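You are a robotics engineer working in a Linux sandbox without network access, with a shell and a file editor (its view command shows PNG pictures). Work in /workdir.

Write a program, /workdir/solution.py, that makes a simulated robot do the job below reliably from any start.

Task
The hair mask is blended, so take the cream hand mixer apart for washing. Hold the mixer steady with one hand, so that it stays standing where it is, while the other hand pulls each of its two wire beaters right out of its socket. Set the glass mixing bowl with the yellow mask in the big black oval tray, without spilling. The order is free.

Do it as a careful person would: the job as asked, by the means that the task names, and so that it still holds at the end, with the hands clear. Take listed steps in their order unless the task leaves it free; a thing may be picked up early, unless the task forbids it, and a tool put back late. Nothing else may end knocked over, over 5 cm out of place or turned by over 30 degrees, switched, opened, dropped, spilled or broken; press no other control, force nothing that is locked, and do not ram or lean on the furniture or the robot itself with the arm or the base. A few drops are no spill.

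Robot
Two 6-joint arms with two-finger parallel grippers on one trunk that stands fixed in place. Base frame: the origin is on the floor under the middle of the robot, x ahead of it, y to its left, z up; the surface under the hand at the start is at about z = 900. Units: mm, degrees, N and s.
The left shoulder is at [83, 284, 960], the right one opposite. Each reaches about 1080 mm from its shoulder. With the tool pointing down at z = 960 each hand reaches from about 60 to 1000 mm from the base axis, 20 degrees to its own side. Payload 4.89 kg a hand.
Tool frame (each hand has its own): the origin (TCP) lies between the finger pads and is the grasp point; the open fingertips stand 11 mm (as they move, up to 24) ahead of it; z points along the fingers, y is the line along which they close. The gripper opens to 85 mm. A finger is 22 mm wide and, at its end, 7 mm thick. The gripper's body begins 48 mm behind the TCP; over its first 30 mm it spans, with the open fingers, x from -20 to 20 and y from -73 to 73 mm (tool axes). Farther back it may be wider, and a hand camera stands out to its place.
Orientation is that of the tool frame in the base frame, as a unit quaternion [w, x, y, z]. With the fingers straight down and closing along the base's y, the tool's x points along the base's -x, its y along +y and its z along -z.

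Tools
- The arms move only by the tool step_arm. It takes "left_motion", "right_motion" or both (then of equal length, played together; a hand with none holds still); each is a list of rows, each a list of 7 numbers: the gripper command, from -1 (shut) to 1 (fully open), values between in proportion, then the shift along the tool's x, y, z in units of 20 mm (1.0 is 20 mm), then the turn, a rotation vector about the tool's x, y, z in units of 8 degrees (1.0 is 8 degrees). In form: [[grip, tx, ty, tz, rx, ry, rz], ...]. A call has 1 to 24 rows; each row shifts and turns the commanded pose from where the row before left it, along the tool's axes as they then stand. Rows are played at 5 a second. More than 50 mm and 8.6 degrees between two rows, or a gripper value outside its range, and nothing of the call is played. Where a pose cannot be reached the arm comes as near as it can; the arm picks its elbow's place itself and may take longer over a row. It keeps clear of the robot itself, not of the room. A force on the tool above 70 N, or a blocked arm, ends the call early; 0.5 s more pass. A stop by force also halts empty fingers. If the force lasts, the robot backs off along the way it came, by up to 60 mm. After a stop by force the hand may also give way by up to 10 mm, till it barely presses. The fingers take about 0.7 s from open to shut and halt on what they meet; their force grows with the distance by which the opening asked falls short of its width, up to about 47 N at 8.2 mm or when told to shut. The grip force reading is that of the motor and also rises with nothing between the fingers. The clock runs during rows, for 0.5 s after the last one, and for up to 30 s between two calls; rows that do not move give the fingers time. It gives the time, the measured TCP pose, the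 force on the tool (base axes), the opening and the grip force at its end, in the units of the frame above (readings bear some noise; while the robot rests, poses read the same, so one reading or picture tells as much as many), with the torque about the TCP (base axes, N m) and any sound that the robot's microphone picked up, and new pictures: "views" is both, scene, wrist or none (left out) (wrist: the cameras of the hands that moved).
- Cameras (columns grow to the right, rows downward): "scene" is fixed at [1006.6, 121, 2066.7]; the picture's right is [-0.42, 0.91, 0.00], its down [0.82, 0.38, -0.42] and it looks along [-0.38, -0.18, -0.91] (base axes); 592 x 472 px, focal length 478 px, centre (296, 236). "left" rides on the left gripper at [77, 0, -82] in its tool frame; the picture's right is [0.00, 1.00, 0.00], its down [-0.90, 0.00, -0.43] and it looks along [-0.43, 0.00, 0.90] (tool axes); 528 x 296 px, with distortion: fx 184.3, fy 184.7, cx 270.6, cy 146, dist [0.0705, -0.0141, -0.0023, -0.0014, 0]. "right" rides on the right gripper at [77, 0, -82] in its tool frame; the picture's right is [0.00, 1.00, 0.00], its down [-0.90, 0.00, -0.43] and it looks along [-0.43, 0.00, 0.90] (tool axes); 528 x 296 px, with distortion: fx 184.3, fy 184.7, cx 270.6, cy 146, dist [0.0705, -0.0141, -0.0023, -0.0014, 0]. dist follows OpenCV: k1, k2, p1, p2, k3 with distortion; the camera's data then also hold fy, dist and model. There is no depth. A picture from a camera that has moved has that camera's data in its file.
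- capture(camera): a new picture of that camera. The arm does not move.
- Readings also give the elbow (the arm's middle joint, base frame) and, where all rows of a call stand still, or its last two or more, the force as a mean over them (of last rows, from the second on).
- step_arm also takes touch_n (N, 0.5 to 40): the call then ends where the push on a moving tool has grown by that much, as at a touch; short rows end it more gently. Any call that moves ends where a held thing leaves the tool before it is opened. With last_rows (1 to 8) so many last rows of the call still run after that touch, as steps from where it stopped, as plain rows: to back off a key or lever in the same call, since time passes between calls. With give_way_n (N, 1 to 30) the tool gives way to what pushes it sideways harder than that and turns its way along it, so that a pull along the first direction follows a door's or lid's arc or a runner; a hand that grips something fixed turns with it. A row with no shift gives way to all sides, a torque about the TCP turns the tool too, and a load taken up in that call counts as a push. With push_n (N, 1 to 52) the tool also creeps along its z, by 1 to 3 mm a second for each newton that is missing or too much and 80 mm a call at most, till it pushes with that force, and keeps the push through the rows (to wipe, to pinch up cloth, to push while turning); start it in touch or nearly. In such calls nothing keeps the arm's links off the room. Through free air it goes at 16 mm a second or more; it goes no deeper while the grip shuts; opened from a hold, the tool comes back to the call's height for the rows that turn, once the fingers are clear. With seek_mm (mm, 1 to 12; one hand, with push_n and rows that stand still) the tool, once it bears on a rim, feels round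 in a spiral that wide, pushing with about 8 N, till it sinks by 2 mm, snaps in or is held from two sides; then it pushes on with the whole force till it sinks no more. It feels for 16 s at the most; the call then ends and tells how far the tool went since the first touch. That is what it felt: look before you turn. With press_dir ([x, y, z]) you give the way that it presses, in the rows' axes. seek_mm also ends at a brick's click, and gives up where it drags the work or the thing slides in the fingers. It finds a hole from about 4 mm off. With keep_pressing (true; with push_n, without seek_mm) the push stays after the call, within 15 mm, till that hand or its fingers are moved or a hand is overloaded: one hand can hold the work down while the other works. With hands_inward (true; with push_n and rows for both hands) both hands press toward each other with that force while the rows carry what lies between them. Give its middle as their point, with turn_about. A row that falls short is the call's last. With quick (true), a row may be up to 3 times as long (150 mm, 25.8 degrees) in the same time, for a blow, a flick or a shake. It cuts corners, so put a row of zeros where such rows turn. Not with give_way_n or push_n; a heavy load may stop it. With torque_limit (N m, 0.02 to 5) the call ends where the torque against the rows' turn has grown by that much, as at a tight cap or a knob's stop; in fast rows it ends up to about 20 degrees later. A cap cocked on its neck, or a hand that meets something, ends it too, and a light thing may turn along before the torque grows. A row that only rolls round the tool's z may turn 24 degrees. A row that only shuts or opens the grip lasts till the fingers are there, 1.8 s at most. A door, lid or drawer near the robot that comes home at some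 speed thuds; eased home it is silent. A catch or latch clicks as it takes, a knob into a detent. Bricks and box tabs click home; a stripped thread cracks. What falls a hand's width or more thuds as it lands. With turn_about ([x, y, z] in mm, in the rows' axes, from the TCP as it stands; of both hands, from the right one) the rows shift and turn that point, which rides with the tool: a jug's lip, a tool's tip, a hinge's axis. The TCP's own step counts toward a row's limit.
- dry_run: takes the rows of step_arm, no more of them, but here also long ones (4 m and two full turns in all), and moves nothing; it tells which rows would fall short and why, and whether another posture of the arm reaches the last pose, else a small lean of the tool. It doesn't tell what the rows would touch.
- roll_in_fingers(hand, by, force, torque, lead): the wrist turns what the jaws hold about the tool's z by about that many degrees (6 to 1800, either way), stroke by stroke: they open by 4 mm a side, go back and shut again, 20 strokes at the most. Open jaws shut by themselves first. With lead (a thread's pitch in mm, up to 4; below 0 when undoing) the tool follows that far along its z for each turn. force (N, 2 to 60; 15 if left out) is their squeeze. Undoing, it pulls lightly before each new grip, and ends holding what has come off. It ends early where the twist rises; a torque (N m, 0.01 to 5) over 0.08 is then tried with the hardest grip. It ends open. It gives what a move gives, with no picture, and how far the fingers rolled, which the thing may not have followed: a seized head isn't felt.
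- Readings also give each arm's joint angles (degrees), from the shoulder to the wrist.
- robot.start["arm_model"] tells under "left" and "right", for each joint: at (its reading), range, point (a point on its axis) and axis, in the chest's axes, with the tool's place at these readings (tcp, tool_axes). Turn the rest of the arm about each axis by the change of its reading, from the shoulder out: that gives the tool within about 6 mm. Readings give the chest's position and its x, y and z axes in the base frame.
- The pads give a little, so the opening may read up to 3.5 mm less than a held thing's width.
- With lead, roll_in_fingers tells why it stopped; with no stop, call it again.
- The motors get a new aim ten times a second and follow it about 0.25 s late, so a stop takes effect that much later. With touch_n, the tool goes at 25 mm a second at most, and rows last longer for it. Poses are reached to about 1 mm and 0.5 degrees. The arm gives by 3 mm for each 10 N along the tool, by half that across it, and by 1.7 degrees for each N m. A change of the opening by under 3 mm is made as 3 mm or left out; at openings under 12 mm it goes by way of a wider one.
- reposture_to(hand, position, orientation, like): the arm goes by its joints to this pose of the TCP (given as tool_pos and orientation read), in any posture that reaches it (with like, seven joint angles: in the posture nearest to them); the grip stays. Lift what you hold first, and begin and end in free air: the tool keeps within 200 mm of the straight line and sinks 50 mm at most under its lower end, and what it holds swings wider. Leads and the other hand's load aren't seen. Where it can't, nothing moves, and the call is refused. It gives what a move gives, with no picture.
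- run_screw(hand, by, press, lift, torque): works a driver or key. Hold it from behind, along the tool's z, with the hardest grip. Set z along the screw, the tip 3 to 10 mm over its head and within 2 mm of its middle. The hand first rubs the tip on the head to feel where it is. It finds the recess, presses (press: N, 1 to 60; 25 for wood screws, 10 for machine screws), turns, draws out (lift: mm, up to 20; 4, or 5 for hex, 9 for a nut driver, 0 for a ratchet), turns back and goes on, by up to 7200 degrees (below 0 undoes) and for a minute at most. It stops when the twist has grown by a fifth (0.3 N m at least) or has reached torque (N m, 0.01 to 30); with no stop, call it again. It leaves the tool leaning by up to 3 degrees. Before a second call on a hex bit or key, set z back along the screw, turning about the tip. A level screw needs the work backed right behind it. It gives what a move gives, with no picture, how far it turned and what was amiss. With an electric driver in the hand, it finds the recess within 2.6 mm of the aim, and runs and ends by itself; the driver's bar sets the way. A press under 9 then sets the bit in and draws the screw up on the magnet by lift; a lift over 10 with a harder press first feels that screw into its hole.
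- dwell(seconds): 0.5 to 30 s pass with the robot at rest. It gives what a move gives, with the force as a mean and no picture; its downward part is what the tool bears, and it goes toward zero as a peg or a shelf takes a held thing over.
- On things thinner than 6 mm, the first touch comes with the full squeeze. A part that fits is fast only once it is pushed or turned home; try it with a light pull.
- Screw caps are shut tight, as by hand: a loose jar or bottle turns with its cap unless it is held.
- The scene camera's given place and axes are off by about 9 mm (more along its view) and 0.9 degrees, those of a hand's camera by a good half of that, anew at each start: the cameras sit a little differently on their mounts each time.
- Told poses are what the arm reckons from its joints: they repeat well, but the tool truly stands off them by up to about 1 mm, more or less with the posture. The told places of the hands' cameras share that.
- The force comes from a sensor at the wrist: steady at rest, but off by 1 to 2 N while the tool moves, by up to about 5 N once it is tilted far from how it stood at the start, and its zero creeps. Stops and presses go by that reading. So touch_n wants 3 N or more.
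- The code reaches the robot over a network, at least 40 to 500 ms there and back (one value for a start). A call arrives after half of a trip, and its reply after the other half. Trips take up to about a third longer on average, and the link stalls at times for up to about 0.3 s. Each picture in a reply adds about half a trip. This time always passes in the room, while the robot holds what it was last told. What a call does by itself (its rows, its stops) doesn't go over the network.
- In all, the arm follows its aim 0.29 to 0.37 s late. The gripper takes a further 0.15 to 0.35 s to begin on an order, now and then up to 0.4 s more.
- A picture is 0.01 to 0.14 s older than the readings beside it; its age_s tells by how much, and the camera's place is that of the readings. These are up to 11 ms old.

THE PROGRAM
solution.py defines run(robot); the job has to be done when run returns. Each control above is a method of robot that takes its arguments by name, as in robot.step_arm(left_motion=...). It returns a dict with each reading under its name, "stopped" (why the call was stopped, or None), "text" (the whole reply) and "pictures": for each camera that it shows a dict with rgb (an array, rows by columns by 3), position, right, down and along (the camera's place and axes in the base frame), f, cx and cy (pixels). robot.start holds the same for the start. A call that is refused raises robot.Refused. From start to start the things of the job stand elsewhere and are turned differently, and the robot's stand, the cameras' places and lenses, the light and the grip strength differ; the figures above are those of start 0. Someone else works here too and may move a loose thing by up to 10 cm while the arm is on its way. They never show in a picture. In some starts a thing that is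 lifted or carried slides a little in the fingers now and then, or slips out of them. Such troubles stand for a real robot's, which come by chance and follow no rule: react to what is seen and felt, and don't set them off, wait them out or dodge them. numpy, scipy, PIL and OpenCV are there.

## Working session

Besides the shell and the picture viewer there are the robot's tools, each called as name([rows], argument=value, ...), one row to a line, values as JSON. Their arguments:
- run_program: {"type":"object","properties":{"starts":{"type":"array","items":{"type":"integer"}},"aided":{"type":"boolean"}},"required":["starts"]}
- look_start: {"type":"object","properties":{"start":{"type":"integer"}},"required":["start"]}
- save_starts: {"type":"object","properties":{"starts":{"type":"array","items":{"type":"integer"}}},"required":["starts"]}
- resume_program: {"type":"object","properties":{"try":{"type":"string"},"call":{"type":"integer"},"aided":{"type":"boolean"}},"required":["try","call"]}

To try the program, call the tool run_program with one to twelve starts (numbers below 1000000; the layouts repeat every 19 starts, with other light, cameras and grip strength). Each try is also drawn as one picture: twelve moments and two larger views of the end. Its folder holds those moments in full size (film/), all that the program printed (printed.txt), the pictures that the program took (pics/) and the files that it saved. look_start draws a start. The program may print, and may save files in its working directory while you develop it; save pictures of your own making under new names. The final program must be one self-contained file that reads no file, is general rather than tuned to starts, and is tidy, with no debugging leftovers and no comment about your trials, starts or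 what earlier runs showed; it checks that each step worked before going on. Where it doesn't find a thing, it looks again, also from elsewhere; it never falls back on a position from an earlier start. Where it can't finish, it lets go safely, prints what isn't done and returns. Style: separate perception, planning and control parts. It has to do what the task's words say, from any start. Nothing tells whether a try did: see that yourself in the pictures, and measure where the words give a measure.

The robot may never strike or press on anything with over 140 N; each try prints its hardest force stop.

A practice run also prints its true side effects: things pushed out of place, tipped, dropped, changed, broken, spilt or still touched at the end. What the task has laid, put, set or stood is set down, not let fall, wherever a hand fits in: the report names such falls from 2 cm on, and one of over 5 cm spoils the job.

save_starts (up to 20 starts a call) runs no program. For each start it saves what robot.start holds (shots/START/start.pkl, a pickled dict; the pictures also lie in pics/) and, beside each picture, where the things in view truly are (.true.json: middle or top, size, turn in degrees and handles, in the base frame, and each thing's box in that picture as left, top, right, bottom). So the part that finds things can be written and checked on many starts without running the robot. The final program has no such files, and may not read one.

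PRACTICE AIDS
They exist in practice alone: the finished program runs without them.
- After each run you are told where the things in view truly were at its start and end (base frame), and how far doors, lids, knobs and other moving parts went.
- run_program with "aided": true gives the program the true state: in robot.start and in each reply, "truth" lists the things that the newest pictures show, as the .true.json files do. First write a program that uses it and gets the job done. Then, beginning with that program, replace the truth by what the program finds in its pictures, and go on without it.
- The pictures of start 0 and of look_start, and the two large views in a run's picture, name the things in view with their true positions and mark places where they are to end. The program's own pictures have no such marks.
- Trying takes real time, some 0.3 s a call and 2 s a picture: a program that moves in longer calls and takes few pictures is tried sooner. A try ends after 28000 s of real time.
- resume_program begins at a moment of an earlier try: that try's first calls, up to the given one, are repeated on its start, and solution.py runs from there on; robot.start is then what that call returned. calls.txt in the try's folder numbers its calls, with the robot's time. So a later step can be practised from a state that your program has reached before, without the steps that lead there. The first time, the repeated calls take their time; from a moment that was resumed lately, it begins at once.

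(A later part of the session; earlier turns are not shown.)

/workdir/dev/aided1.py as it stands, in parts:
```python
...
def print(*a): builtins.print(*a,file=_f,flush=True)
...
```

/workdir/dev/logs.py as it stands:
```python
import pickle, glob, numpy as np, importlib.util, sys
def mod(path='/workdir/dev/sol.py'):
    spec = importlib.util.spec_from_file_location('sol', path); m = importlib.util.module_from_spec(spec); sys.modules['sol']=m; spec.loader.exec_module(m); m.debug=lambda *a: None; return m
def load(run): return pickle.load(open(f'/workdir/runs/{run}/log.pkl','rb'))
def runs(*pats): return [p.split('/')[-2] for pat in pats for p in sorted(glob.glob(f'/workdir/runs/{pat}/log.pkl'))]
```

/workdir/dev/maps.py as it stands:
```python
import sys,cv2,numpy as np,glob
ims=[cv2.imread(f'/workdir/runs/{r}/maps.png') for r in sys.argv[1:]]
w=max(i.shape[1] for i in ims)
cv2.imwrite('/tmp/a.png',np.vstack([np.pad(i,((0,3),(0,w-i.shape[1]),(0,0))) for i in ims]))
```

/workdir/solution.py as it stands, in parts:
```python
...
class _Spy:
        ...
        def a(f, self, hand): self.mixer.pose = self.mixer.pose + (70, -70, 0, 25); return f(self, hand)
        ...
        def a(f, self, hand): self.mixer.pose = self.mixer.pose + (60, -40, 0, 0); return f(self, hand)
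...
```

```bash
cd /workdir/dev && python summ.py '015*'; grep -c FAULT ../runs/015*/dbg.txt; grep -h 'choose_carry\|choose_rest\|FAULT' ../runs/015_start5003/dbg.txt ../runs/015_start5001/dbg.txt ../runs/015_start5006/dbg.txt; python maps.py 015_start5003 015_start5006 015_start5007
```

```text
015_start5000 calls 95 carries 1 slides 0 0.5 0.5 1.0 0 0.5 0 | cal 0.59 | seated ['[21.5, -21.5] [0.51, 0.6]', '[] [0.15, 0.26]'] | gap [27] | None [] | stops [] | short 0 | moved {} | 
015_start5001 calls 154 carries 4 slides 0.0 1.0 5.5 12.5 1.0 1.0 20.0 1.0 1.0 | cal 0.58 | seated ['[21.5, -21.5] [0.6, 0.59]', '[21.5, -21.5] [0.54, 0.57]', '[] [0.16, 0.19]'] | gap [40, 31, 82, 185] | None [] | stops [] | short 0 | moved {'glass mixing bowl': (86, array([1., 2., 3.]))} | 
015_start5002 calls 115 carries 2 slides 0.5 1.0 inf 1.0 1.0 2.0 2.0 0.5 0.5 | cal 0.61 | seated ['[21.5, -21.5] [0.55, 0.62]', '[] [0.3, 0.26]'] | gap [44, 39] | None [] | stops [] | short 0 | moved {'glass mixing bowl': (64, array([ 2., -2.,  3.]))} | 
015_start5003 calls 217 carries 9 slides 0 0.0 1.5 0 0 0.5 1.0 0 0 | cal 0.64 | seated ['[21.5, -21.5] [0.57, 0.59]', '[] [0.16, 0.21]'] | gap [-23, -23, -23, -23, -23, -23, -23, 17, 42] | None ['measure_beater'] | stops ['the arm was blocked; the commanded pose is now the measured'] | short 0 | moved {'lid': (62, array([ 40., -45.,   0.])), 'glass mixing bowl': (165, array([ 2., -2.,  2.]))} | 
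015_start5004 calls 130 carries 1 slides 0 1.0 2.0 2.0 1.5 0.5 1.0 | cal 0.56 | seated ['[21.5, -21.5] [0.52, 0.54]', '[] [0.08, 0.2]'] | gap [17] | None ['spot_mixer', 'spot_bowl', 'spot_bowl'] | stops [] | short 1 | moved {'glass mixing bowl': (96, array([ 2., -3.,  2.]))} | 
015_start5005 calls 111 carries 1 slides 0 2.0 0.5 0.5 1.0 0.5 1.0 | cal 0.57 | seated ['[21.5, -21.5] [0.62, 0.6]', '[-21.5] [0.14, 0.52]', '[] [0.1, 0.27]'] | gap [7] | None [] | stops [] | short 2 | moved {'glass mixing bowl': (85, array([-1.,  3.,  1.]))} | 
015_start5006 calls 113 carries 2 slides 0 0 0.0 1.0 0.0 1.5 2.5 0.0 1.5 | cal 0.59 | seated ['[21.5, -21.5] [0.52, 0.53]', '[] [0.14, 0.15]'] | gap [44, 78] | None ['measure_beater'] | stops ['the arm was blocked; the commanded pose is now the measured'] | short 0 | moved {'mixer speed slider': (39, array([-3.,  1.,  0.]))} | 
015_start5007 calls 109 carries 1 slides 0 0 3.0 0.5 1.0 1.5 0.0 | cal 0.64 | seated ['[21.5, -21.5] [0.46, 0.49]', '[21.5, -21.5] [0.49, 0.48]', '[] [0.23, 0.21]'] | gap [42] | None ['measure_beater'] | stops ['the arm was blocked; the commanded pose is now the measured'] | short 0 | moved {'mixer speed slider': (33, array([-4.,  0.,  0.])), 'mixer eject button': (56, array([-3.,  1.,  0.]))} | 
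015_start5008 calls 132 carries 3 slides 0 17.5 0 2.0 8.0 15.0 1.0 23.0 | cal 0.58 | seated ['[21.5, -21.5] [0.54, 0.49]', '[] [0.15, 0.21]'] | gap [44, 43, 179] | None [] | stops [] | short 0 | moved {'glass mixing bowl': (66, array([-1.,  2.,  3.]))} | A beater slipped out of the fingers after it had come out of its socket.
../runs/015_start5000/dbg.txt:2
../runs/015_start5001/dbg.txt:2
../runs/015_start5002/dbg.txt:1
../runs/015_start5003/dbg.txt:0
../runs/015_start5004/dbg.txt:0
../runs/015_start5005/dbg.txt:1
../runs/015_start5006/dbg.txt:1
../runs/015_start5007/dbg.txt:1
../runs/015_start5008/dbg.txt:1
choose_resting_place [320. 450. 900.  90.]
choose_resting_place [360. 700. 900.  90.]
choose_carry ('right', RimGrip(azimuth=280, turn=1), [([621, 347, 915], 915), ([604, 365, 915], 915), ([447, 377, 915], 1096), ([380, 231, 915], 915), ([394, 62, 915], 915), ([481, -20, 915], 915), ([691, -246, 919], 954), ([760, -318, 919], 919)])
choose_carry ('right', RimGrip(azimuth=280, turn=1), [([621, 347, 915], 915), ([604, 365, 915], 915), ([447, 377, 915], 1096), ([380, 231, 915], 915), ([394, 62, 915], 915), ([481, -20, 915], 915), ([691, -246, 919], 954), ([760, -317, 919], 919)])
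choose_carry ('right', RimGrip(azimuth=280, turn=1), [([621, 347, 915], 915), ([604, 365, 915], 915), ([447, 377, 915], 1096), ([380, 231, 915], 915), ([394, 62, 915], 915), ([481, -20, 915], 915), ([691, -246, 919], 954), ([760, -317, 919], 919)])
choose_carry ('right', RimGrip(azimuth=280, turn=1), [([621, 347, 915], 915), ([604, 365, 915], 915), ([447, 377, 915], 1096), ([380, 233, 915], 915), ([393, 65, 915], 915), ([478, -20, 915], 915), ([691, -246, 919], 954), ([760, -317, 919], 919)])
choose_carry ('right', RimGrip(azimuth=280, turn=1), [([621, 347, 915], 915), ([604, 365, 915], 915), ([446, 378, 915], 1096), ([380, 235, 915], 915), ([392, 66, 915], 915), ([477, -20, 915], 915), ([691, -246, 919], 954), ([760, -317, 919], 919)])
choose_carry ('right', RimGrip(azimuth=280, turn=1), [([621, 347, 915], 915), ([604, 364, 915], 915), ([447, 379, 915], 1096), ([380, 238, 915], 915), ([390, 70, 915], 915), ([473, -18, 915], 915), ([692, -247, 919], 954), ([760, -318, 919], 919)])
choose_carry ('right', RimGrip(azimuth=280, turn=1), [([621, 347, 915], 915), ([604, 365, 915], 915), ([447, 377, 915], 1096), ([380, 233, 915], 915), ([393, 65, 915], 915), ([478, -20, 915], 915), ([691, -246, 919], 954), ([760, -317, 919], 919)])
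choose_carry ('left', RimGrip(azimuth=180, turn=-1), [([621, 347, 915], 915), ([452, 342, 915], 915), ([435, 325, 915], 915)])
choose_carry ('right', RimGrip(azimuth=240, turn=1), [([437, 321, 915], 915), ([370, 181, 915], 915), ([424, 27, 915], 915), ([477, -24, 915], 915), ([690, -250, 919], 954), ([760, -317, 919], 919)])
FAULT in hold_mixer
choose_resting_place [320.  450.  900.   89.9]
choose_resting_place [400.  510.  900.   89.9]
choose_carry ('right', RimGrip(azimuth=200, turn=1), [([545, 355, 915], 915), ([398, 288, 915], 915), ([385, 130, 915], 915), ([463, -13, 915], 915), ([505, -30, 915], 915), ([708, -258, 919], 954), ([778, -328, 919], 919)])
FAULT in grasp_bowl
choose_carry ('right', RimGrip(azimuth=200, turn=1), [([545, 356, 915], 915), ([398, 288, 915], 915), ([378, 129, 915], 915), ([463, -13, 915], 915), ([505, -30, 915], 915), ([708, -258, 919], 954), ([778, -328, 919], 919)])
choose_carry ('right', RimGrip(azimuth=220, turn=1), [([470, -12, 915], 915), ([471, -61, 915], 915), ([680, -270, 919], 954), ([778, -328, 919], 919)])
choose_carry ('right', RimGrip(azimuth=180, turn=1), [([677, -262, 919], 919), ([778, -328, 919], 919)])
choose_resting_place [320. 450. 900.  90.]
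choose_resting_place [350. 700. 900.  90.]
choose_carry ('right', RimGrip(azimuth=200, turn=1), [([554, 356, 915], 915), ([411, 301, 915], 915), ([373, 145, 915], 915), ([443, -3, 915], 915), ([461, -21, 915], 915), ([682, -252, 919], 954), ([752, -322, 919], 919)])
FAULT in tray_has_moved
choose_carry ('right', RimGrip(azimuth=220, turn=1), [([465, -19, 915], 915), ([462, -42, 915], 915), ([682, -262, 919], 954), ([752, -322, 919], 919)])
```

View /tmp/a.png

```text
read_image /tmp/a.png failed: ret.returncode=1, ret.stderr=b'convert: the picture is 5280x909 pixels; each side may be at most 4096\n'
```

```bash
cd /workdir/dev && grep -n -B14 -A8 'blocked' ../runs/015_start5006/dbg.txt | cut -c1-220; python - <<'E'
from logs import *
L=load('015_start5006')
for i,(n,k,R) in enumerate(L):
    if R.get('stopped') and 'blocked' in R['stopped']: print(R['text']); print(L[i-2][2]['text'][:1200])
import cv2
ims=[cv2.imread(f'/workdir/runs/015_start{n}/maps.png') for n in (5003,5006,5007,5005)]
w=480
cv2.imwrite('/tmp/a.png',np.vstack([im[:,:3*w] for im in ims]))
E
```

```text
46-      cal 0.72 [ 2.1 -7.1  1.3 -0.2  0.  -0.2]
47-spot_bowl [549.8 361.2 900.    0. ] 
48-measure_beater [319.7 450.  900.   85.6] [0.67, 0.42]
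49-   #30 dry_run every row is in reach
50-choose_resting_place [350. 700. 900.  90.]
51-   #31 left 14 t 55.7 [566.1, 284.4, 1135.4] F [0.1, -0.2, 0.1] w 85.3 
52-   #32 capture left
53-      cal 0.76 [ 2.2 -7.1  1.3 -0.2 -0.  -0.2]
54-measure_mixer [544.1 231.9 899.3  89.8] [0.48, 0.66]
55-   #33 left 1 t 57.6 [566.0, 284.4, 1135.5] F [-0.4, -0.3, -0.2] w 28.1 
56-   #34 left 3 t 59.0 [566.0, 286.6, 1109.8] F [0.0, 0.0, 0.4] w 28.1 
57-   #35 left 6 t 62.1 [565.4, 285.6, 1060.3] F [0.2, -0.2, 0.2] w 28.1 
58-   #36 left 1 t 63.7 [565.4, 285.5, 1059.4] F [0.3, 0.1, 0.6] w 5.0 
59-   #37 left 16 t 67.7 [565.5, 341.3, 1059.8] F [-0.1, -0.3, 0.1] w 5.0 
60:   #38 left 13 t 70.4 [392.4, 670.7, 1058.3] F [-0.3, -0.3, -0.3] w 5.0 stopped in row 11 (left hand): the arm was blocked; the commanded pose is now the measured
61-   #39 left 24 t 75.9 [392.6, 670.9, 985.5] F [-0.1, 0.0, 0.6] w 5.0 
62-   #40 left 24 t 81.0 [392.5, 670.4, 924.9] F [-0.2, 0.0, 0.1] w 5.0 stopped in row 22 (left hand): the force on the tool changed by as much as was asked; the 
63-   #41 left 1 t 82.4 [392.8, 670.8, 925.1] F [-0.4, -0.4, 0.1] w 32.0 
64-   #42 left 7 t 84.5 [392.5, 649.8, 1134.2] F [-0.4, -0.6, -0.8] w 32.0 
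65-   #43 left 14 t 88.0 [363.8, 528.9, 1226.7] F [0.3, 0.2, -0.4] w 85.3 
66-   #44 capture left
67-      cal 0.76 [ 2.2 -7.1  1.2 -0.2 -0.  -0.2]
68-spot_bowl [550.9 359.9 900.    0. ] 
clock: 70.4
left_tool_pos: [392.4, 670.7, 1058.3]
left_orientation: [-0.036, 0.707, 0.706, 0.037]
left_ft_force: [-0.3, -0.3, -0.3]
left_moment: [0.01, -0.06, -0.01]
left_width: 5.0
left_gripper_force: 41.3
left_joint angles: [-53.7, -14.1, 0.0, 116.2, 106.9, 93.4, -144.0]
left_elbow: [4.0, 331.9, 1372.0]
right_tool_pos: [542.7, 136.3, 1055.7]
right_orientation: [-0.001, -0.706, 0.708, 0.001]
right_ft_force: [-0.3, -1.3, 1.9]
right_moment: [-0.04, 0.3, 0.06]
right_width: 21.6
right_gripper_force: 44.7
right_joint angles: [38.5, 33.4, 0.0, 59.1, 92.3, 89.9, -51.3]
right_elbow: [238.9, -268.9, 1314.9]
left joints allow a turn about the tool's z of: [30.0, -320.0]
the left upper arm leant on something, up to 41 N
chest position: [-0.3, -0.3, 960.2]
chest axes: [[1.0, 0.0001, 0.0005], [-0.0001, 1.0, 0.0005], [-0.0005, -0.0005, 1.0]]
stops so far: 1
stopped in row 11 (left hand): the arm was blocked; the commanded pose is now the measured one
clock: 63.7
left_tool_pos: [565.4, 285.5, 1059.4]
left_orientation: [0.0, 0.708, 0.706, 0.0]
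left_ft_force: [0.3, 0.1, 0.6]
left_mean force: [0.19, 0.02, 0.31]
left_moment: [-0.16, 0.05, -0.07]
left_width: 5.0
left_gripper_force: 41.6
left_joint angles: [0.1, 3.0, 0.0, 99.2, 102.3, 90.0, -90.0]
left_elbow: [82.1, 413.1, 1384.0]
right_tool_pos: [543.2, 136.7, 1055.7]
right_orientation: [-0.001, -0.706, 0.708, 0.001]
right_ft_force: [-1.2, -1.0, 0.6]
right_mean force: [-0.3, -0.81, 0.71]
right_moment: [0.11, -0.13, 0.14]
right_width: 21.6
right_gripper_force: 45.0
right_joint angles: [38.5, 33.4, 0.0, 59.1, 92.3, 89.8, -51.4]
right_elbow: [238.8, -268.9, 1315.2]
left joints allow a turn about the tool's z of: [80.0, -260.0]
chest position: [0.1, 0.1, 960.2]
chest axes: [[1.0, 0.0, 0.0], [0.0, 1.0, 0.0], [0.0, 0.0, 1.0]]
```

View /tmp/a.png

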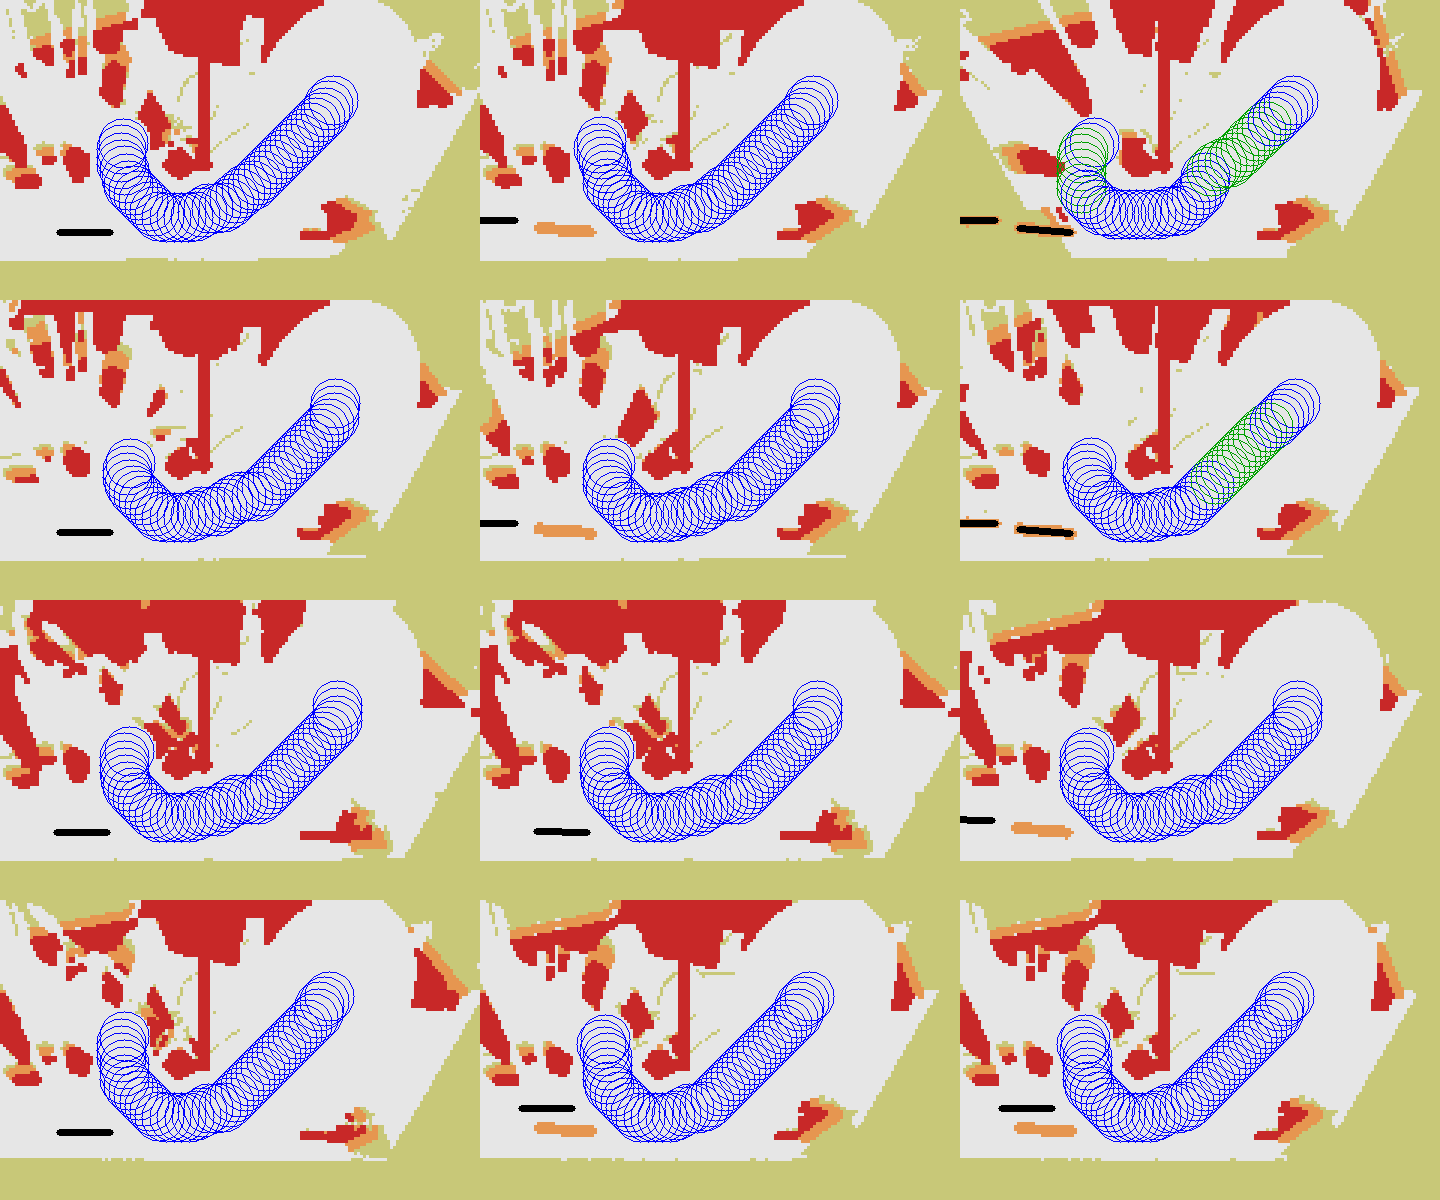

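```bash
cd /workdir/dev && python - <<'E'
from logs import *
import re
np.set_printoptions(precision=0, suppress=True, linewidth=200)
rng={'left':[], 'right':[]}
for r in runs('00[5-9]*','01*'):
    try: L=load(r)
    except Exception as e: continue
    for i,(n,k,R) in enumerate(L):
        if not isinstance(R,dict): continue
        t=R.get('text','')
        for l in t.split('\n'):
            if 'leant' in l or 'touch' in l and 'force on the tool' not in l: print(r,i,l,R.get('left_tool_pos'),R.get('left_joint angles'),R.get('left_elbow'))
        if n=='step_arm' and 'leant' not in t:
            for h in rng: rng[h].append(R[h+'_joint angles']+R[h+'_elbow'])
for h in rng: a=np.array(rng[h]); print(h,a.min(0),a.max(0))
a=np.array(rng['left']); print(a[np.argsort(a[:,0])[:400:20]])
print(load('015_start5006')[0][2]['arm_model']['left'])
E
ls ../runs/015_start5006/film ../runs/015_start5006/pics | head -60
```

```text
../runs/015_start5006/film:
00_0s.png
01_3s.png
02_25s.png
03_44s.png
04_64s.png
05_81s.png
06_100s.png
07_114s.png
08_135s.png
09_155s.png
10_179s.png
11_193s.png

../runs/015_start5006/pics:
000_left.json
000_left.png
000_right.json
000_right.png
000_scene.json
000_scene.png
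001_scene.json
001_scene.png
002_scene.json
002_scene.png
003_scene.json
003_scene.png
005_right.json
005_right.png
007_left.json
007_left.png
010_right.json
010_right.png
020_left.json
020_left.png
036_left.json
036_left.png
039_left.json
039_left.png
057_left.json
057_left.png
063_right.json
063_right.png
066_scene.json
066_scene.png
068_right.json
068_right.png
071_right.json
071_right.png
076_right.json
076_right.png
078_right.json
078_right.png
081_right.json
081_right.png
083_right.json
083_right.png
085_right.json
085_right.png
088_right.jsonTraceback (most recent call last):
  File "<stdin>", line 8, in <module>
ValueError: not enough values to unpack (expected 3, got 2)
```

View /workdir/runs/015_start5006/film.png

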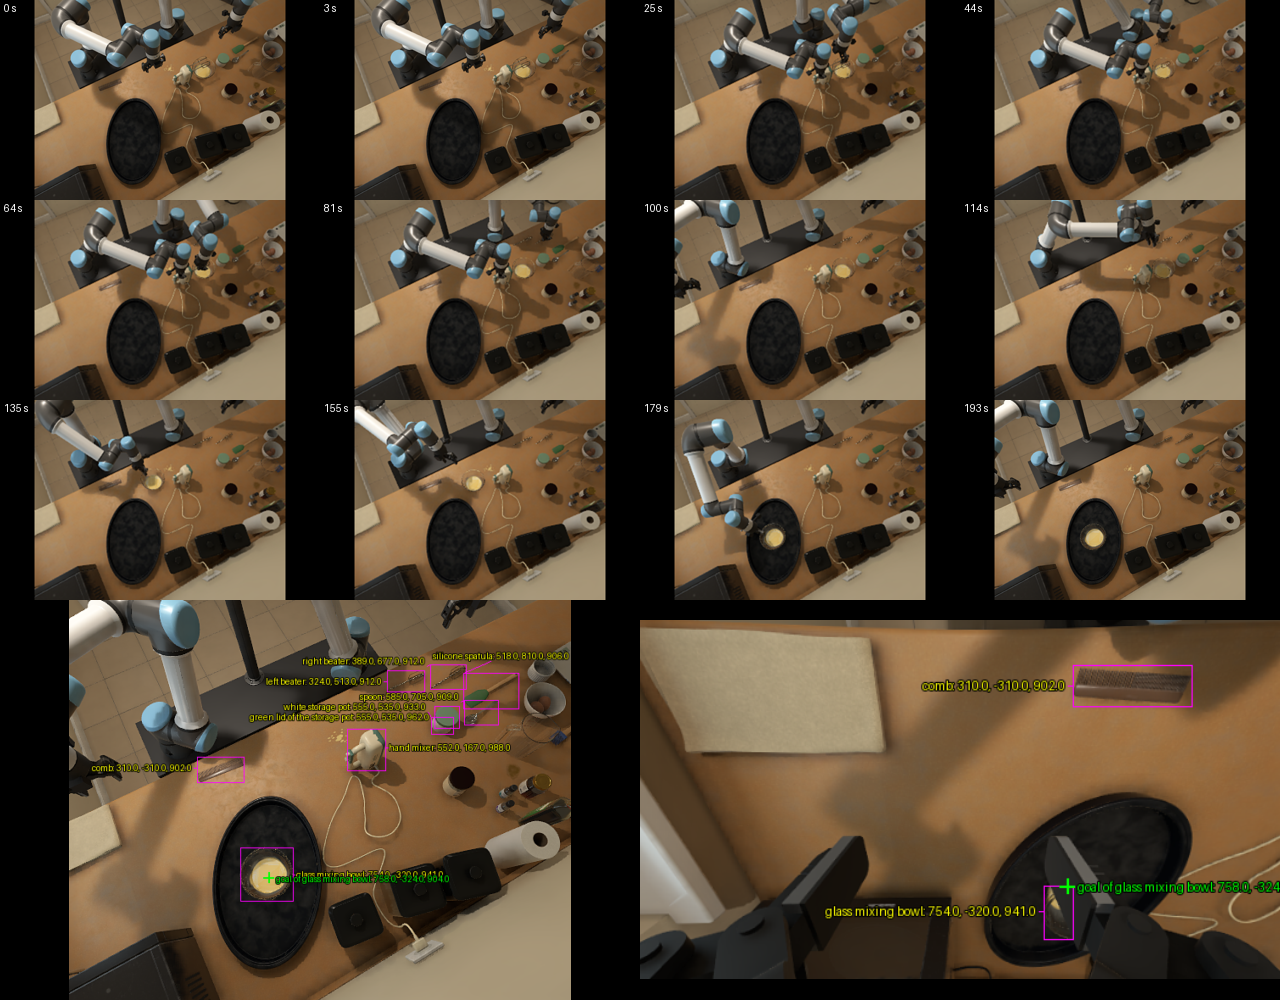

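```bash
cd /workdir/dev && cat > t9.py <<'E'
from logs import *
import re,sys
np.set_printoptions(precision=0, suppress=True, linewidth=200)
rng={'left':[], 'right':[]}
for r in runs(*sys.argv[1:]):
    try: L=load(r)
    except Exception as e: continue
    for i,e in enumerate(L):
        R=e[-1]; n=e[0]
        if not isinstance(R,dict): continue
        t=R.get('text','')
        for l in t.split('\n'):
            if 'leant' in l or 'struck' in l or 'bump' in l: print(r,i,l,R.get('left_tool_pos'),R.get('left_joint angles'),R.get('left_elbow'))
        if 'left_joint angles' in R and 'leant' not in t:
            for h in rng: rng[h].append(list(R[h+'_joint angles'])+list(R[h+'_elbow'])+list(R[h+'_tool_pos']))
for h in rng: a=np.array(rng[h]); print(h,a.min(0),a.max(0))
a=np.unique(np.round(np.array(rng['left'])/5)*5,axis=0); print(a[np.argsort(a[:,0])[:25]])
E
python t9.py '00*' '01*'; python - <<'E'
import sys; sys.path.insert(0,'/workdir/dev')
from logs import *
print(load('015_start5006')[0][2]['arm_model']['left'])
import collections,re
c=collections.Counter()
for r in runs('009*','01*'):
    for n,k,R in load(r):
        for l in R.get('text','').split('\n'):
            c[re.sub(r'[-\d.]+','#',l.split(':')[0])[:90]]+=1
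for k,v in c.most_common(): print(v,k)
E
```

```text
015_start5003 38 the left upper arm leant on something, up to 37 N [398.5, 676.8, 1058.9] [-53.5, -13.0, 0.0, 115.3, 107.4, 93.4, -143.5] [8.8, 339.0, 1374.0]
015_start5003 39 the left upper arm leant on something, up to 42 N [398.5, 676.6, 986.6] [-53.6, -9.5, 0.0, 123.8, 119.3, 93.2, -143.6] [24.0, 358.9, 1378.9]
015_start5003 40 the left upper arm leant on something, up to 36 N [399.8, 677.4, 924.8] [-53.5, -4.2, 0.0, 129.6, 130.5, 93.2, -143.5] [46.9, 390.9, 1383.9]
015_start5003 41 the left upper arm leant on something, up to 8 N [399.8, 677.3, 924.9] [-53.6, -4.3, 0.0, 129.7, 130.5, 93.2, -143.5] [47.0, 390.0, 1384.1]
015_start5003 42 the left upper arm leant on something, up to 25 N [398.1, 655.2, 1134.8] [-51.7, -16.2, 0.0, 106.4, 95.2, 93.4, -141.7] [-8.1, 323.0, 1368.1]
015_start5006 38 the left upper arm leant on something, up to 41 N [392.4, 670.7, 1058.3] [-53.7, -14.1, 0.0, 116.2, 106.9, 93.4, -144.0] [4.0, 331.9, 1372.0]
015_start5006 39 the left upper arm leant on something, up to 44 N [392.6, 670.9, 985.5] [-53.8, -10.6, 0.0, 124.7, 118.9, 93.3, -144.0] [19.2, 353.0, 1377.9]
015_start5006 40 the left upper arm leant on something, up to 45 N [392.5, 670.4, 924.9] [-53.8, -5.6, 0.0, 130.7, 129.9, 93.3, -144.0] [41.0, 382.9, 1383.1]
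015_start5006 41 the left upper arm leant on something, up to 25 N [392.8, 670.8, 925.1] [-53.8, -5.5, 0.0, 130.6, 129.8, 93.2, -144.1] [41.0, 382.9, 1383.1]
015_start5006 42 the left upper arm leant on something, up to 31 N [392.5, 649.8, 1134.2] [-51.9, -17.2, 0.0, 107.0, 94.5, 93.4, -142.1] [-11.9, 317.1, 1366.0]
015_start5007 57 the left upper arm leant on something, up to 35 N [400.6, 682.3, 1060.3] [-53.8, -12.2, 0.0, 114.5, 107.2, 93.3, -144.9] [11.8, 343.2, 1375.2]
015_start5007 58 the left upper arm leant on something, up to 39 N [401.1, 681.9, 990.1] [-53.7, -8.9, 0.0, 122.6, 118.6, 93.3, -144.9] [26.9, 362.9, 1379.9]
015_start5007 59 the left upper arm leant on something, up to 34 N [401.2, 682.3, 925.1] [-53.7, -3.5, 0.0, 129.0, 130.3, 93.3, -144.9] [50.0, 395.0, 1383.9]
015_start5007 60 the left upper arm leant on something, up to 25 N [402.0, 682.3, 924.8] [-53.7, -3.5, 0.0, 128.9, 130.3, 93.3, -144.8] [50.0, 395.0, 1383.9]
015_start5007 61 the left upper arm leant on something, up to 28 N [400.6, 660.8, 1135.0] [-51.9, -15.3, 0.0, 105.7, 95.2, 93.4, -143.1] [-4.1, 327.0, 1370.1]
left [ -53.  -60.    0.   39.   63.   76. -142. -283.  201. 1175.  275.  117.  925.] [  21.   34.    0.  151.  150.  102.   94.  284.  496. 1385.  762.  601. 1296.]
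right [ -49.  -26.    0.    1.   52.   57.  -88. -115. -512. 1094.  289. -582.  963.] [  66.   72.    0.  140.  150.  110.  152.  372. -102. 1385.  785.  359. 1297.]
[[ -55.  -40.    0.  100.   65.   90.  -55. -100.  200. 1290.  275.  480. 1225.]
 [ -50.  -35.    0.  115.   90.   95. -140.  -80.  235. 1315.  325.  560. 1130.]
 [ -50.  -35.    0.  115.   90.   95. -140.  -80.  240. 1320.  330.  560. 1130.]
 [ -50.  -35.    0.  125.   95.   95. -140.  -85.  230. 1315.  325.  560. 1065.]
 [ -50.  -35.    0.  125.   95.   95. -140.  -85.  235. 1315.  325.  560. 1065.]
 [ -50.  -35.    0.  125.   95.   95. -140.  -80.  230. 1315.  325.  560. 1065.]
 [ -50.  -35.    0.  125.   95.   95. -140.  -80.  235. 1315.  325.  560. 1065.]
 [ -50.  -35.    0.  125.  100.   95. -140.  -80.  230. 1315.  325.  560. 1065.]
 [ -50.  -30.    0.  140.  120.   95. -140.  -60.  260. 1335.  325.  560.  940.]
 [ -50.  -30.    0.  145.  120.   95. -140.  -60.  260. 1335.  325.  560.  940.]
 [ -50.  -25.    0.  145.  120.   95. -140.  -55.  265. 1340.  325.  560.  930.]
 [ -50.  -25.    0.  145.  120.   95. -140.  -55.  270. 1340.  325.  560.  925.]
 [ -50.  -25.    0.  145.  120.   95. -140.  -55.  270. 1340.  325.  560.  930.]
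 [ -50.  -20.    0.   90.   70.   90.  -50.  -30.  310. 1360.  380.  580. 1250.]
 [ -50.  -20.    0.   90.   70.   90.  -50.  -25.  310. 1360.  380.  580. 1250.]
 [ -50.  -20.    0.   90.   70.   90.  -50.  -25.  315. 1360.  380.  580. 1250.]
 [ -50.  -20.    0.   90.   70.   90.  -50.  -25.  315. 1365.  380.  580. 1250.]
 [ -50.  -15.    0.   85.   70.   90. -140.  -10.  330. 1370.  400.  600. 1250.]
 [ -50.  -15.    0.   85.   70.   90. -140.  -10.  335. 1370.  400.  600. 1250.]
 [ -50.  -15.    0.   85.   70.   90. -140.   -5.  335. 1370.  400.  600. 1250.]
 [ -50.  -15.    0.   85.   70.   90.  -50.  -10.  330. 1370.  400.  600. 1250.]
 [ -45.  -40.    0.  130.   95.   95. -135. -125.  235. 1295.  320.  515. 1060.]
 [ -45.  -35.    0.  115.   85.   95. -135. -120.  245. 1305.  325.  510. 1130.]
 [ -45.  -35.    0.  125.   95.   95. -135. -120.  245. 1300.  325.  510. 1065.]
 [ -45.  -35.    0.  125.   95.   95. -135. -120.  245. 1305.  325.  510. 1065.]]
{'at': [-28.34, -8.68, 0.0, 90.93, 82.32, 90.03, -28.36], 'range': [[-170.0, 170.0], [-95.0, 112.0], [0.0, 0.0], [2.0, 164.0], [-66.0, 273.0], [-170.0, 170.0], [-175.0, 175.0]], 'point': [[60.0, 420.0, 0.0], [125.5, 298.5, 0.0], [125.5, 298.5, 0.0], [6.9, 383.4, 420.1], [348.8, 567.8, 473.0], [409.1, 456.0, 473.0], [497.2, 503.6, 373.1]], 'axis': [[0.0, 0.0, -1.0], [-0.4747, 0.8802, 0.0], [0.0, 0.0, 0.0], [-0.4747, 0.8802, 0.0], [0.4747, -0.8802, 0.0], [0.8802, 0.4747, 0.0012], [-0.0008, -0.001, 1.0]], 'slides': [False, False, False, False, False, False, False], 'tcp': [497.3, 503.7, 231.0], 'tool_axes': [[-1.0, 0.0004, -0.0008], [0.0004, 1.0, 0.001], [0.0008, 0.001, -1.0]]}
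2187 clock
2187 left_tool_pos
2187 left_orientation
2187 left_ft_force
2187 left_moment
2187 left_width
2187 left_gripper_force
2187 left_joint angles
2187 left_elbow
2187 right_tool_pos
2187 right_orientation
2187 right_ft_force
2187 right_moment
2187 right_width
2187 right_gripper_force
2187 right_joint angles
2187 right_elbow
2187 chest position
2187 chest axes
1978 left_mean force
1978 right_mean force
1259 right joints allow a turn about the tool's z of
1115 taken
895 left joints allow a turn about the tool's z of
180 stops so far
177 hardest press of base, trunk or arm so far
120 every row is in reach
70 stopped in row # (left hand)
67 heard
50 right hand out of reach, approached as far as the arm can
49 stopped in row # (right hand)
15 right hand would fall short
15 the left upper arm leant on something, up to # N
4 left hand out of reach, approached as far as the arm can
```

```bash
cd /workdir/dev && sed -n '/#51 /,/#82 /p' ../runs/015_start5003/dbg.txt | cut -c1-200; python - <<'E'
import sys; sys.path.insert(0,'/workdir/dev')
from logs import *
import glob,json
np.set_printoptions(precision=0, suppress=True, linewidth=200)
for r in runs('011*','015*'):
    o=[(i,[l[:5] for l in R['text'].split('\n') if 'out of reach' in l],R['left_tool_pos'] if 'left_motion' in k else R['right_tool_pos']) for i,(n,k,R) in enumerate(load(r)) if 'out of reach, app' in R.get('text','')]
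    print(r,o[:4],len(o))
P=np.array([pickle.load(open(f,'rb'))['pictures']['scene']['position'] for f in glob.glob('/workdir/shots/*/start.pkl')]); print(P.min(0),P.max(0))
for r in runs('011*'):
    for n,k,R in load(r):
        for t in R.get('truth',[]):
            if 'microwave' in t['name']: m=t
print(m)
E
```

```text
   #51 capture scene
find_tray [ 759.7 -317.5  900.   152.8] [0.64]
   #52 right 23 t 99.2 [536.3, 174.8, 1214.1] F [0.6, 0.1, -0.2] w 85.1 
   #53 capture right
      cal 0.74 [-3.5  1.  15.  -0.1 -0.1  0. ]
spot_bowl [620.4 342.7 900.    0. ] 
measure_bowl [621.4 346.9 900.2  -0. ] [0.7]
   #54 right 5 t 100.4 [536.3, 176.7, 1212.9] F [0.2, 0.1, -0.2] w 85.1 
   #55 capture right
      cal 0.72 [-3.5  1.  15.  -0.1 -0.1  0. ]
spot_bowl [620.6 342.  900.    0. ] 
measure_bowl [621.2 346.7 900.7  -0. ] [0.71]
   #56 right 8 t 103.2 [380.2, 14.4, 1227.1] F [0.4, 0.2, 0.1] w 85.1 
   #57 capture right
      cal 0.73 [-3.5  1.1 15.  -0.1 -0.1  0. ]
   #58 dry_run every row is in reach
choose_carry ('right', RimGrip(azimuth=280, turn=1), [([621, 347, 915], 915), ([604, 365, 915], 915), ([447, 377, 915], 1096), ([380, 231, 915], 915), ([394, 62, 915], 915), ([481, -20, 915], 915), ([
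gaps [  9  19  -2 -19 -23 -22 -10   1  11  17  24  38  58  60  53  47  47  47  47  53  47  48  56  47  44  44  45  42  34  48  67  87 107 127 133 131 145 157 171 176 173 164 165 175 181] hand -51.5879
   #59 right 10 t 106.8 [647.6, 197.7, 1135.2] F [-1.3, 0.7, 0.3] w 85.1 
   #60 right 1 t 108.5 [647.5, 197.6, 1135.4] F [-1.3, 0.6, 0.7] w 36.5 
   #61 capture right
measure_bowl [621.4 347.1 900.5  -0. ] [0.71]
   #62 right 5 t 110.3 [638.7, 243.0, 1029.9] F [-1.1, 0.4, 0.9] w 36.5 
   #63 capture right
measure_bowl [621.7 347.7 899.8  -0. ] [0.54]
   #64 right 7 t 112.7 [637.3, 254.6, 1003.8] F [-1.1, 0.8, 0.7] w 36.5 stopped in row 3 (right hand): the force on the tool changed by as much as was asked; the 
   #65 right 6 t 114.6 [647.5, 199.2, 1134.6] F [-1.2, 0.6, 0.7] w 36.5 
   #66 right 21 t 119.5 [380.5, -580.9, 1246.7] F [0.6, 0.5, -0.1] w 85.1 
   #67 capture scene
find_tray [ 759.9 -317.5  900.   152.8] [0.64]
   #68 right 23 t 124.4 [537.7, 175.8, 1211.9] F [-0.1, 0.5, 0.2] w 85.1 
   #69 capture right
      cal 0.73 [-3.5  1.1 15.  -0.1 -0.1  0. ]
spot_bowl [619.8 342.8 900.    0. ] 
measure_bowl [621.2 347.  900.5  -0. ] [0.71]
   #70 right 8 t 127.2 [379.5, 14.0, 1227.2] F [0.3, 0.6, 0.2] w 85.1 
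   #71 capture right
      cal 0.72 [-3.5  1.1 15.  -0.1 -0.1  0. ]
   #72 dry_run every row is in reach
choose_carry ('right', RimGrip(azimuth=280, turn=1), [([621, 347, 915], 915), ([604, 365, 915], 915), ([447, 377, 915], 1096), ([380, 231, 915], 915), ([394, 62, 915], 915), ([481, -20, 915], 915), ([
gaps [  9  19  -2 -19 -23 -22 -10   1  11  17  24  38  58  60  53  47  47  47  47  53  47  48  56  47  44  44  45  42  34  48  67  87 107 127 133 131 145 157 171 176 173 164 165 175 181] hand -51.5879
   #73 right 10 t 130.8 [646.2, 200.1, 1134.3] F [-0.9, 0.6, 0.7] w 85.1 
   #74 right 1 t 132.5 [646.2, 200.1, 1134.4] F [-1.1, 0.7, 0.6] w 36.9 
   #75 capture right
measure_bowl [621.3 347.  900.9  -0. ] [0.71]
   #76 right 5 t 134.3 [639.6, 242.4, 1031.3] F [-1.2, 0.6, 0.8] w 36.9 
   #77 capture right
measure_bowl [621.5 348.  899.9  -0. ] [0.55]
   #78 right 7 t 136.7 [637.6, 254.6, 1003.9] F [-0.1, 0.4, 1.5] w 36.9 stopped in row 3 (right hand): the force on the tool changed by as much as was asked; the 
   #79 right 6 t 138.6 [648.2, 199.1, 1134.3] F [-1.1, 0.5, 0.5] w 36.9 
   #80 right 21 t 143.5 [378.7, -579.4, 1250.1] F [0.5, 0.1, -0.1] w 85.1 
   #81 capture scene
find_tray [ 759.9 -317.4  900.   152.7] [0.64]
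   #82 right 23 t 148.4 [540.6, 174.0, 1210.2] F [-0.1, -0.3, -0.2] w 85.1 
011_start33 [(52, ['right'], [569.9, 148.5, 1213.8])] 1
011_start35 [(54, ['right'], [530.7, 183.6, 1209.9])] 1
011_start36 [(52, ['right'], [490.1, 210.9, 1211.2])] 1
011_start37 [(52, ['right'], [459.2, 234.3, 1206.6])] 1
011_start38 [(52, ['right'], [539.7, 176.2, 1211.1])] 1
011_start39 [(52, ['right'], [503.0, 199.6, 1214.2])] 1
011_start40 [(52, ['right'], [498.1, 205.7, 1211.4]), (72, ['right'], [321.8, 280.0, 1066.7]), (73, ['right'], [321.9, 280.1, 1066.3])] 3
011_start41 [(52, ['right'], [572.9, 143.8, 1211.7])] 1
015_start5000 [(54, ['right'], [505.0, 199.3, 1212.3]), (57, ['right'], [506.5, 200.2, 1211.3])] 2
015_start5001 [(64, ['right'], [475.3, 224.1, 1208.9]), (69, ['right'], [354.0, 322.2, 1138.8]), (72, ['right'], [438.7, 243.9, 1210.5]), (74, ['right'], [440.6, 245.0, 1209.6])] 4
015_start5002 [(52, ['right'], [562.4, 155.3, 1210.4])] 1
015_start5003 [(52, ['right'], [536.3, 174.8, 1214.1]), (54, ['right'], [536.3, 176.7, 1212.9]), (68, ['right'], [537.7, 175.8, 1211.9]), (82, ['right'], [540.6, 174.0, 1210.2])] 13
015_start5004 [(81, ['right'], [539.8, 172.8, 1214.4]), (83, ['right'], [539.4, 174.5, 1213.2])] 2
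015_start5005 [(69, ['right'], [542.7, 171.7, 1210.2]), (71, ['right'], [543.1, 173.2, 1208.9])] 2
015_start5006 [(52, ['right'], [485.4, 214.5, 1210.4])] 1
015_start5007 [(71, ['right'], [509.8, 197.9, 1211.2])] 1
015_start5008 [(54, ['right'], [436.7, 245.3, 1210.0])] 1
[ 268. -371. 2061.] [1041.  349. 2152.]
{'name': 'microwave door', 'centre': [846.0, -789.0, 1041.0], 'handles': [[794.0, -934.0, 1041.0]], 'moves': 'turns', 'axis': [0.0, 0.0, -1.0], 'pivot': [832.0, -617.0, 1035.0], 'now': 0.0, 'shut_open': [0.0, 100.0]}
```

```bash
cd /workdir/dev && sed -n '/#70 /,/#95 /p' ../runs/011_start40/dbg.txt | cut -c1-160; python - <<'E'
import sys; sys.path.insert(0,'/workdir/dev')
from logs import *
for r,ii in (('011_start40',(72,73)),('015_start5001',(69,)),('011_start41',(52,))):
  L=load(r)
  for i in ii:
    R=L[i][2]; print(r,i,R['right_joint angles'],R['right_orientation'],R['left_joint angles'],[l for l in R['text'].split('\n') if 'reach' in l])
for r in runs('011*','015*'):
    for n,k,R in load(r):
        if 'fall short' in R.get('text',''): print(r,R['text'][:330])
E
```

```text
   #70 right 23 t 126.8 [355.7, 292.4, 981.8] F [0.2, 0.0, 2.4] w 4.1 stopped in row 3 (right hand): the force on the tool changed by as much as was asked; the 
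   #71 right 1 t 128.4 [355.7, 292.5, 981.8] F [-0.3, -0.1, 0.3] w 30.8 
   #72 right 6 t 129.8 [321.8, 280.0, 1066.7] F [-0.9, -0.9, 0.4] w 30.8 
   #73 right 4 t 130.8 [321.9, 280.1, 1066.3] F [-0.3, -0.8, 0.2] w 30.8 
   #74 right 22 t 136.1 [376.9, -579.5, 1249.6] F [-0.3, 0.3, -0.3] w 85.3 
   #75 capture scene
find_tray [ 742.  -325.9  900.   152.3] [0.63]
   #76 right 21 t 141.6 [381.1, 267.3, 1202.4] F [-0.6, -0.1, 0.2] w 85.3 
   #77 capture right
      cal 0.61
spot_bowl [438.8 329.6 900.    0. ] 
measure_bowl [438.8 328.7 899.1   0. ] [0.69]
   #78 right 8 t 144.4 [378.8, 1.4, 1226.2] F [-0.3, -0.3, -0.4] w 85.3 
   #79 capture right
      cal 0.61
   #80 dry_run every row is in reach
choose_carry ('right', RimGrip(azimuth=240, turn=1), [([439, 329, 915], 915), ([360, 188, 915], 915), ([417, 33, 915], 915), ([470, -20, 915], 915), ([670, -258
gaps [ 45  44  44  45  51  53  47  47  50  47  47  47  53  51  45  44  45  51  62  69  87 107 127 137 157 163 171 173 176 171 181 178 171 181 186] hand 57.14958
   #81 right 7 t 147.9 [364.3, 198.2, 1135.9] F [-0.5, -0.2, 0.4] w 85.3 
   #82 right 1 t 149.5 [364.3, 198.3, 1135.9] F [-0.6, -0.3, 0.1] w 36.7 
   #83 capture right
measure_bowl [438.7 328.8 900.1   0. ] [0.65]
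   #84 right 5 t 151.6 [385.4, 236.8, 1028.9] F [-0.5, -0.4, 0.4] w 36.7 
   #85 capture right
measure_bowl [438.6 329.3 900.1   0. ] [0.64]
   #86 right 7 t 156.1 [399.7, 261.3, 965.5] F [-0.5, -0.1, 0.2] w 36.7 
   #87 capture right
   #88 right 1 t 158.9 [399.8, 261.4, 965.8] F [-0.8, -0.3, 0.0] w 2.7 
   #89 capture right
   #90 right 3 t 161.5 [399.3, 260.3, 979.4] F [-0.1, -0.5, -4.1] w 2.7 
   #91 capture right
measure_slide 0 
   #92 right 9 t 164.5 [320.7, 120.2, 979.4] F [-0.3, 0.1, -3.9] w 2.7 
   #93 capture right
measure_slide 5.5 
   #94 right 9 t 167.4 [378.1, -35.4, 985.4] F [-0.4, 0.0, -4.1] w 3.2 
   #95 capture right
011_start40 72 [64.2, 27.5, 0.0, 73.7, 118.1, 105.8, 131.8] [0.114, 0.561, 0.803, 0.163] [-49.0, -19.2, 0.0, 89.8, 70.7, 89.5, -49.1] ['right hand out of reach, approached as far as the arm can: row 3 (row 3: the arm would meet the other arm; short by 32.0 mm and 0.0 degrees)']
011_start40 73 [64.2, 27.6, 0.0, 73.7, 118.1, 105.8, 131.8] [0.114, 0.561, 0.803, 0.163] [-49.0, -19.2, 0.0, 89.8, 70.7, 89.5, -49.1] ['right hand out of reach, approached as far as the arm can: row 1 (row 1: the arm would meet the other arm; short by 37.0 mm and 0.0 degrees)']
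015_start5001 69 [62.9, 34.4, 0.0, 52.0, 103.1, 103.9, 125.8] [0.108, 0.528, 0.829, 0.153] [-48.6, -18.7, 0.0, 89.3, 70.3, 89.9, -48.7] ['right hand out of reach, approached as far as the arm can: row 10 (row 10: the arm would meet the other arm; short by 23.0 mm and 5.0 degrees)']
011_start41 52 [37.5, 51.3, 0.0, 3.2, 54.4, 89.9, 37.9] [-0.001, 0.003, 1.0, 0.001] [-48.8, -18.9, 0.0, 89.5, 70.3, 89.8, -48.5] ['right hand out of reach, approached as far as the arm can: row 18 (row 18: joint 3 at its end (1 is at the shoulder); short by 33.0 mm and 0.0 degrees)']
011_start41 right hand would fall short: row 2, 3 (row 2: joint 3 at its end (1 is at the shoulder); short by 21.0 mm and 5.0 degrees; another posture of the arm reaches the last pose)
011_start41 right hand would fall short: row 2, 3, 4, 5 (row 2: joint 3 at its end (1 is at the shoulder); short by 155.0 mm and 26.0 degrees; another posture of the arm reaches the last pose)
015_start5004 right hand would fall short: row 2 (row 2: joint 3 at its end (1 is at the shoulder); short by 22.0 mm and 5.0 degrees; another posture of the arm reaches the last pose)
015_start5005 right hand would fall short: row 2 (row 2: joint 3 at its end (1 is at the shoulder); short by 16.0 mm and 4.0 degrees; another posture of the arm reaches the last pose)
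015_start5005 right hand would fall short: row 2, 3, 4, 5, 6 (row 2: joint 3 at its end (1 is at the shoulder); short by 144.0 mm and 25.0 degrees; another posture of the arm reaches the last pose)
```

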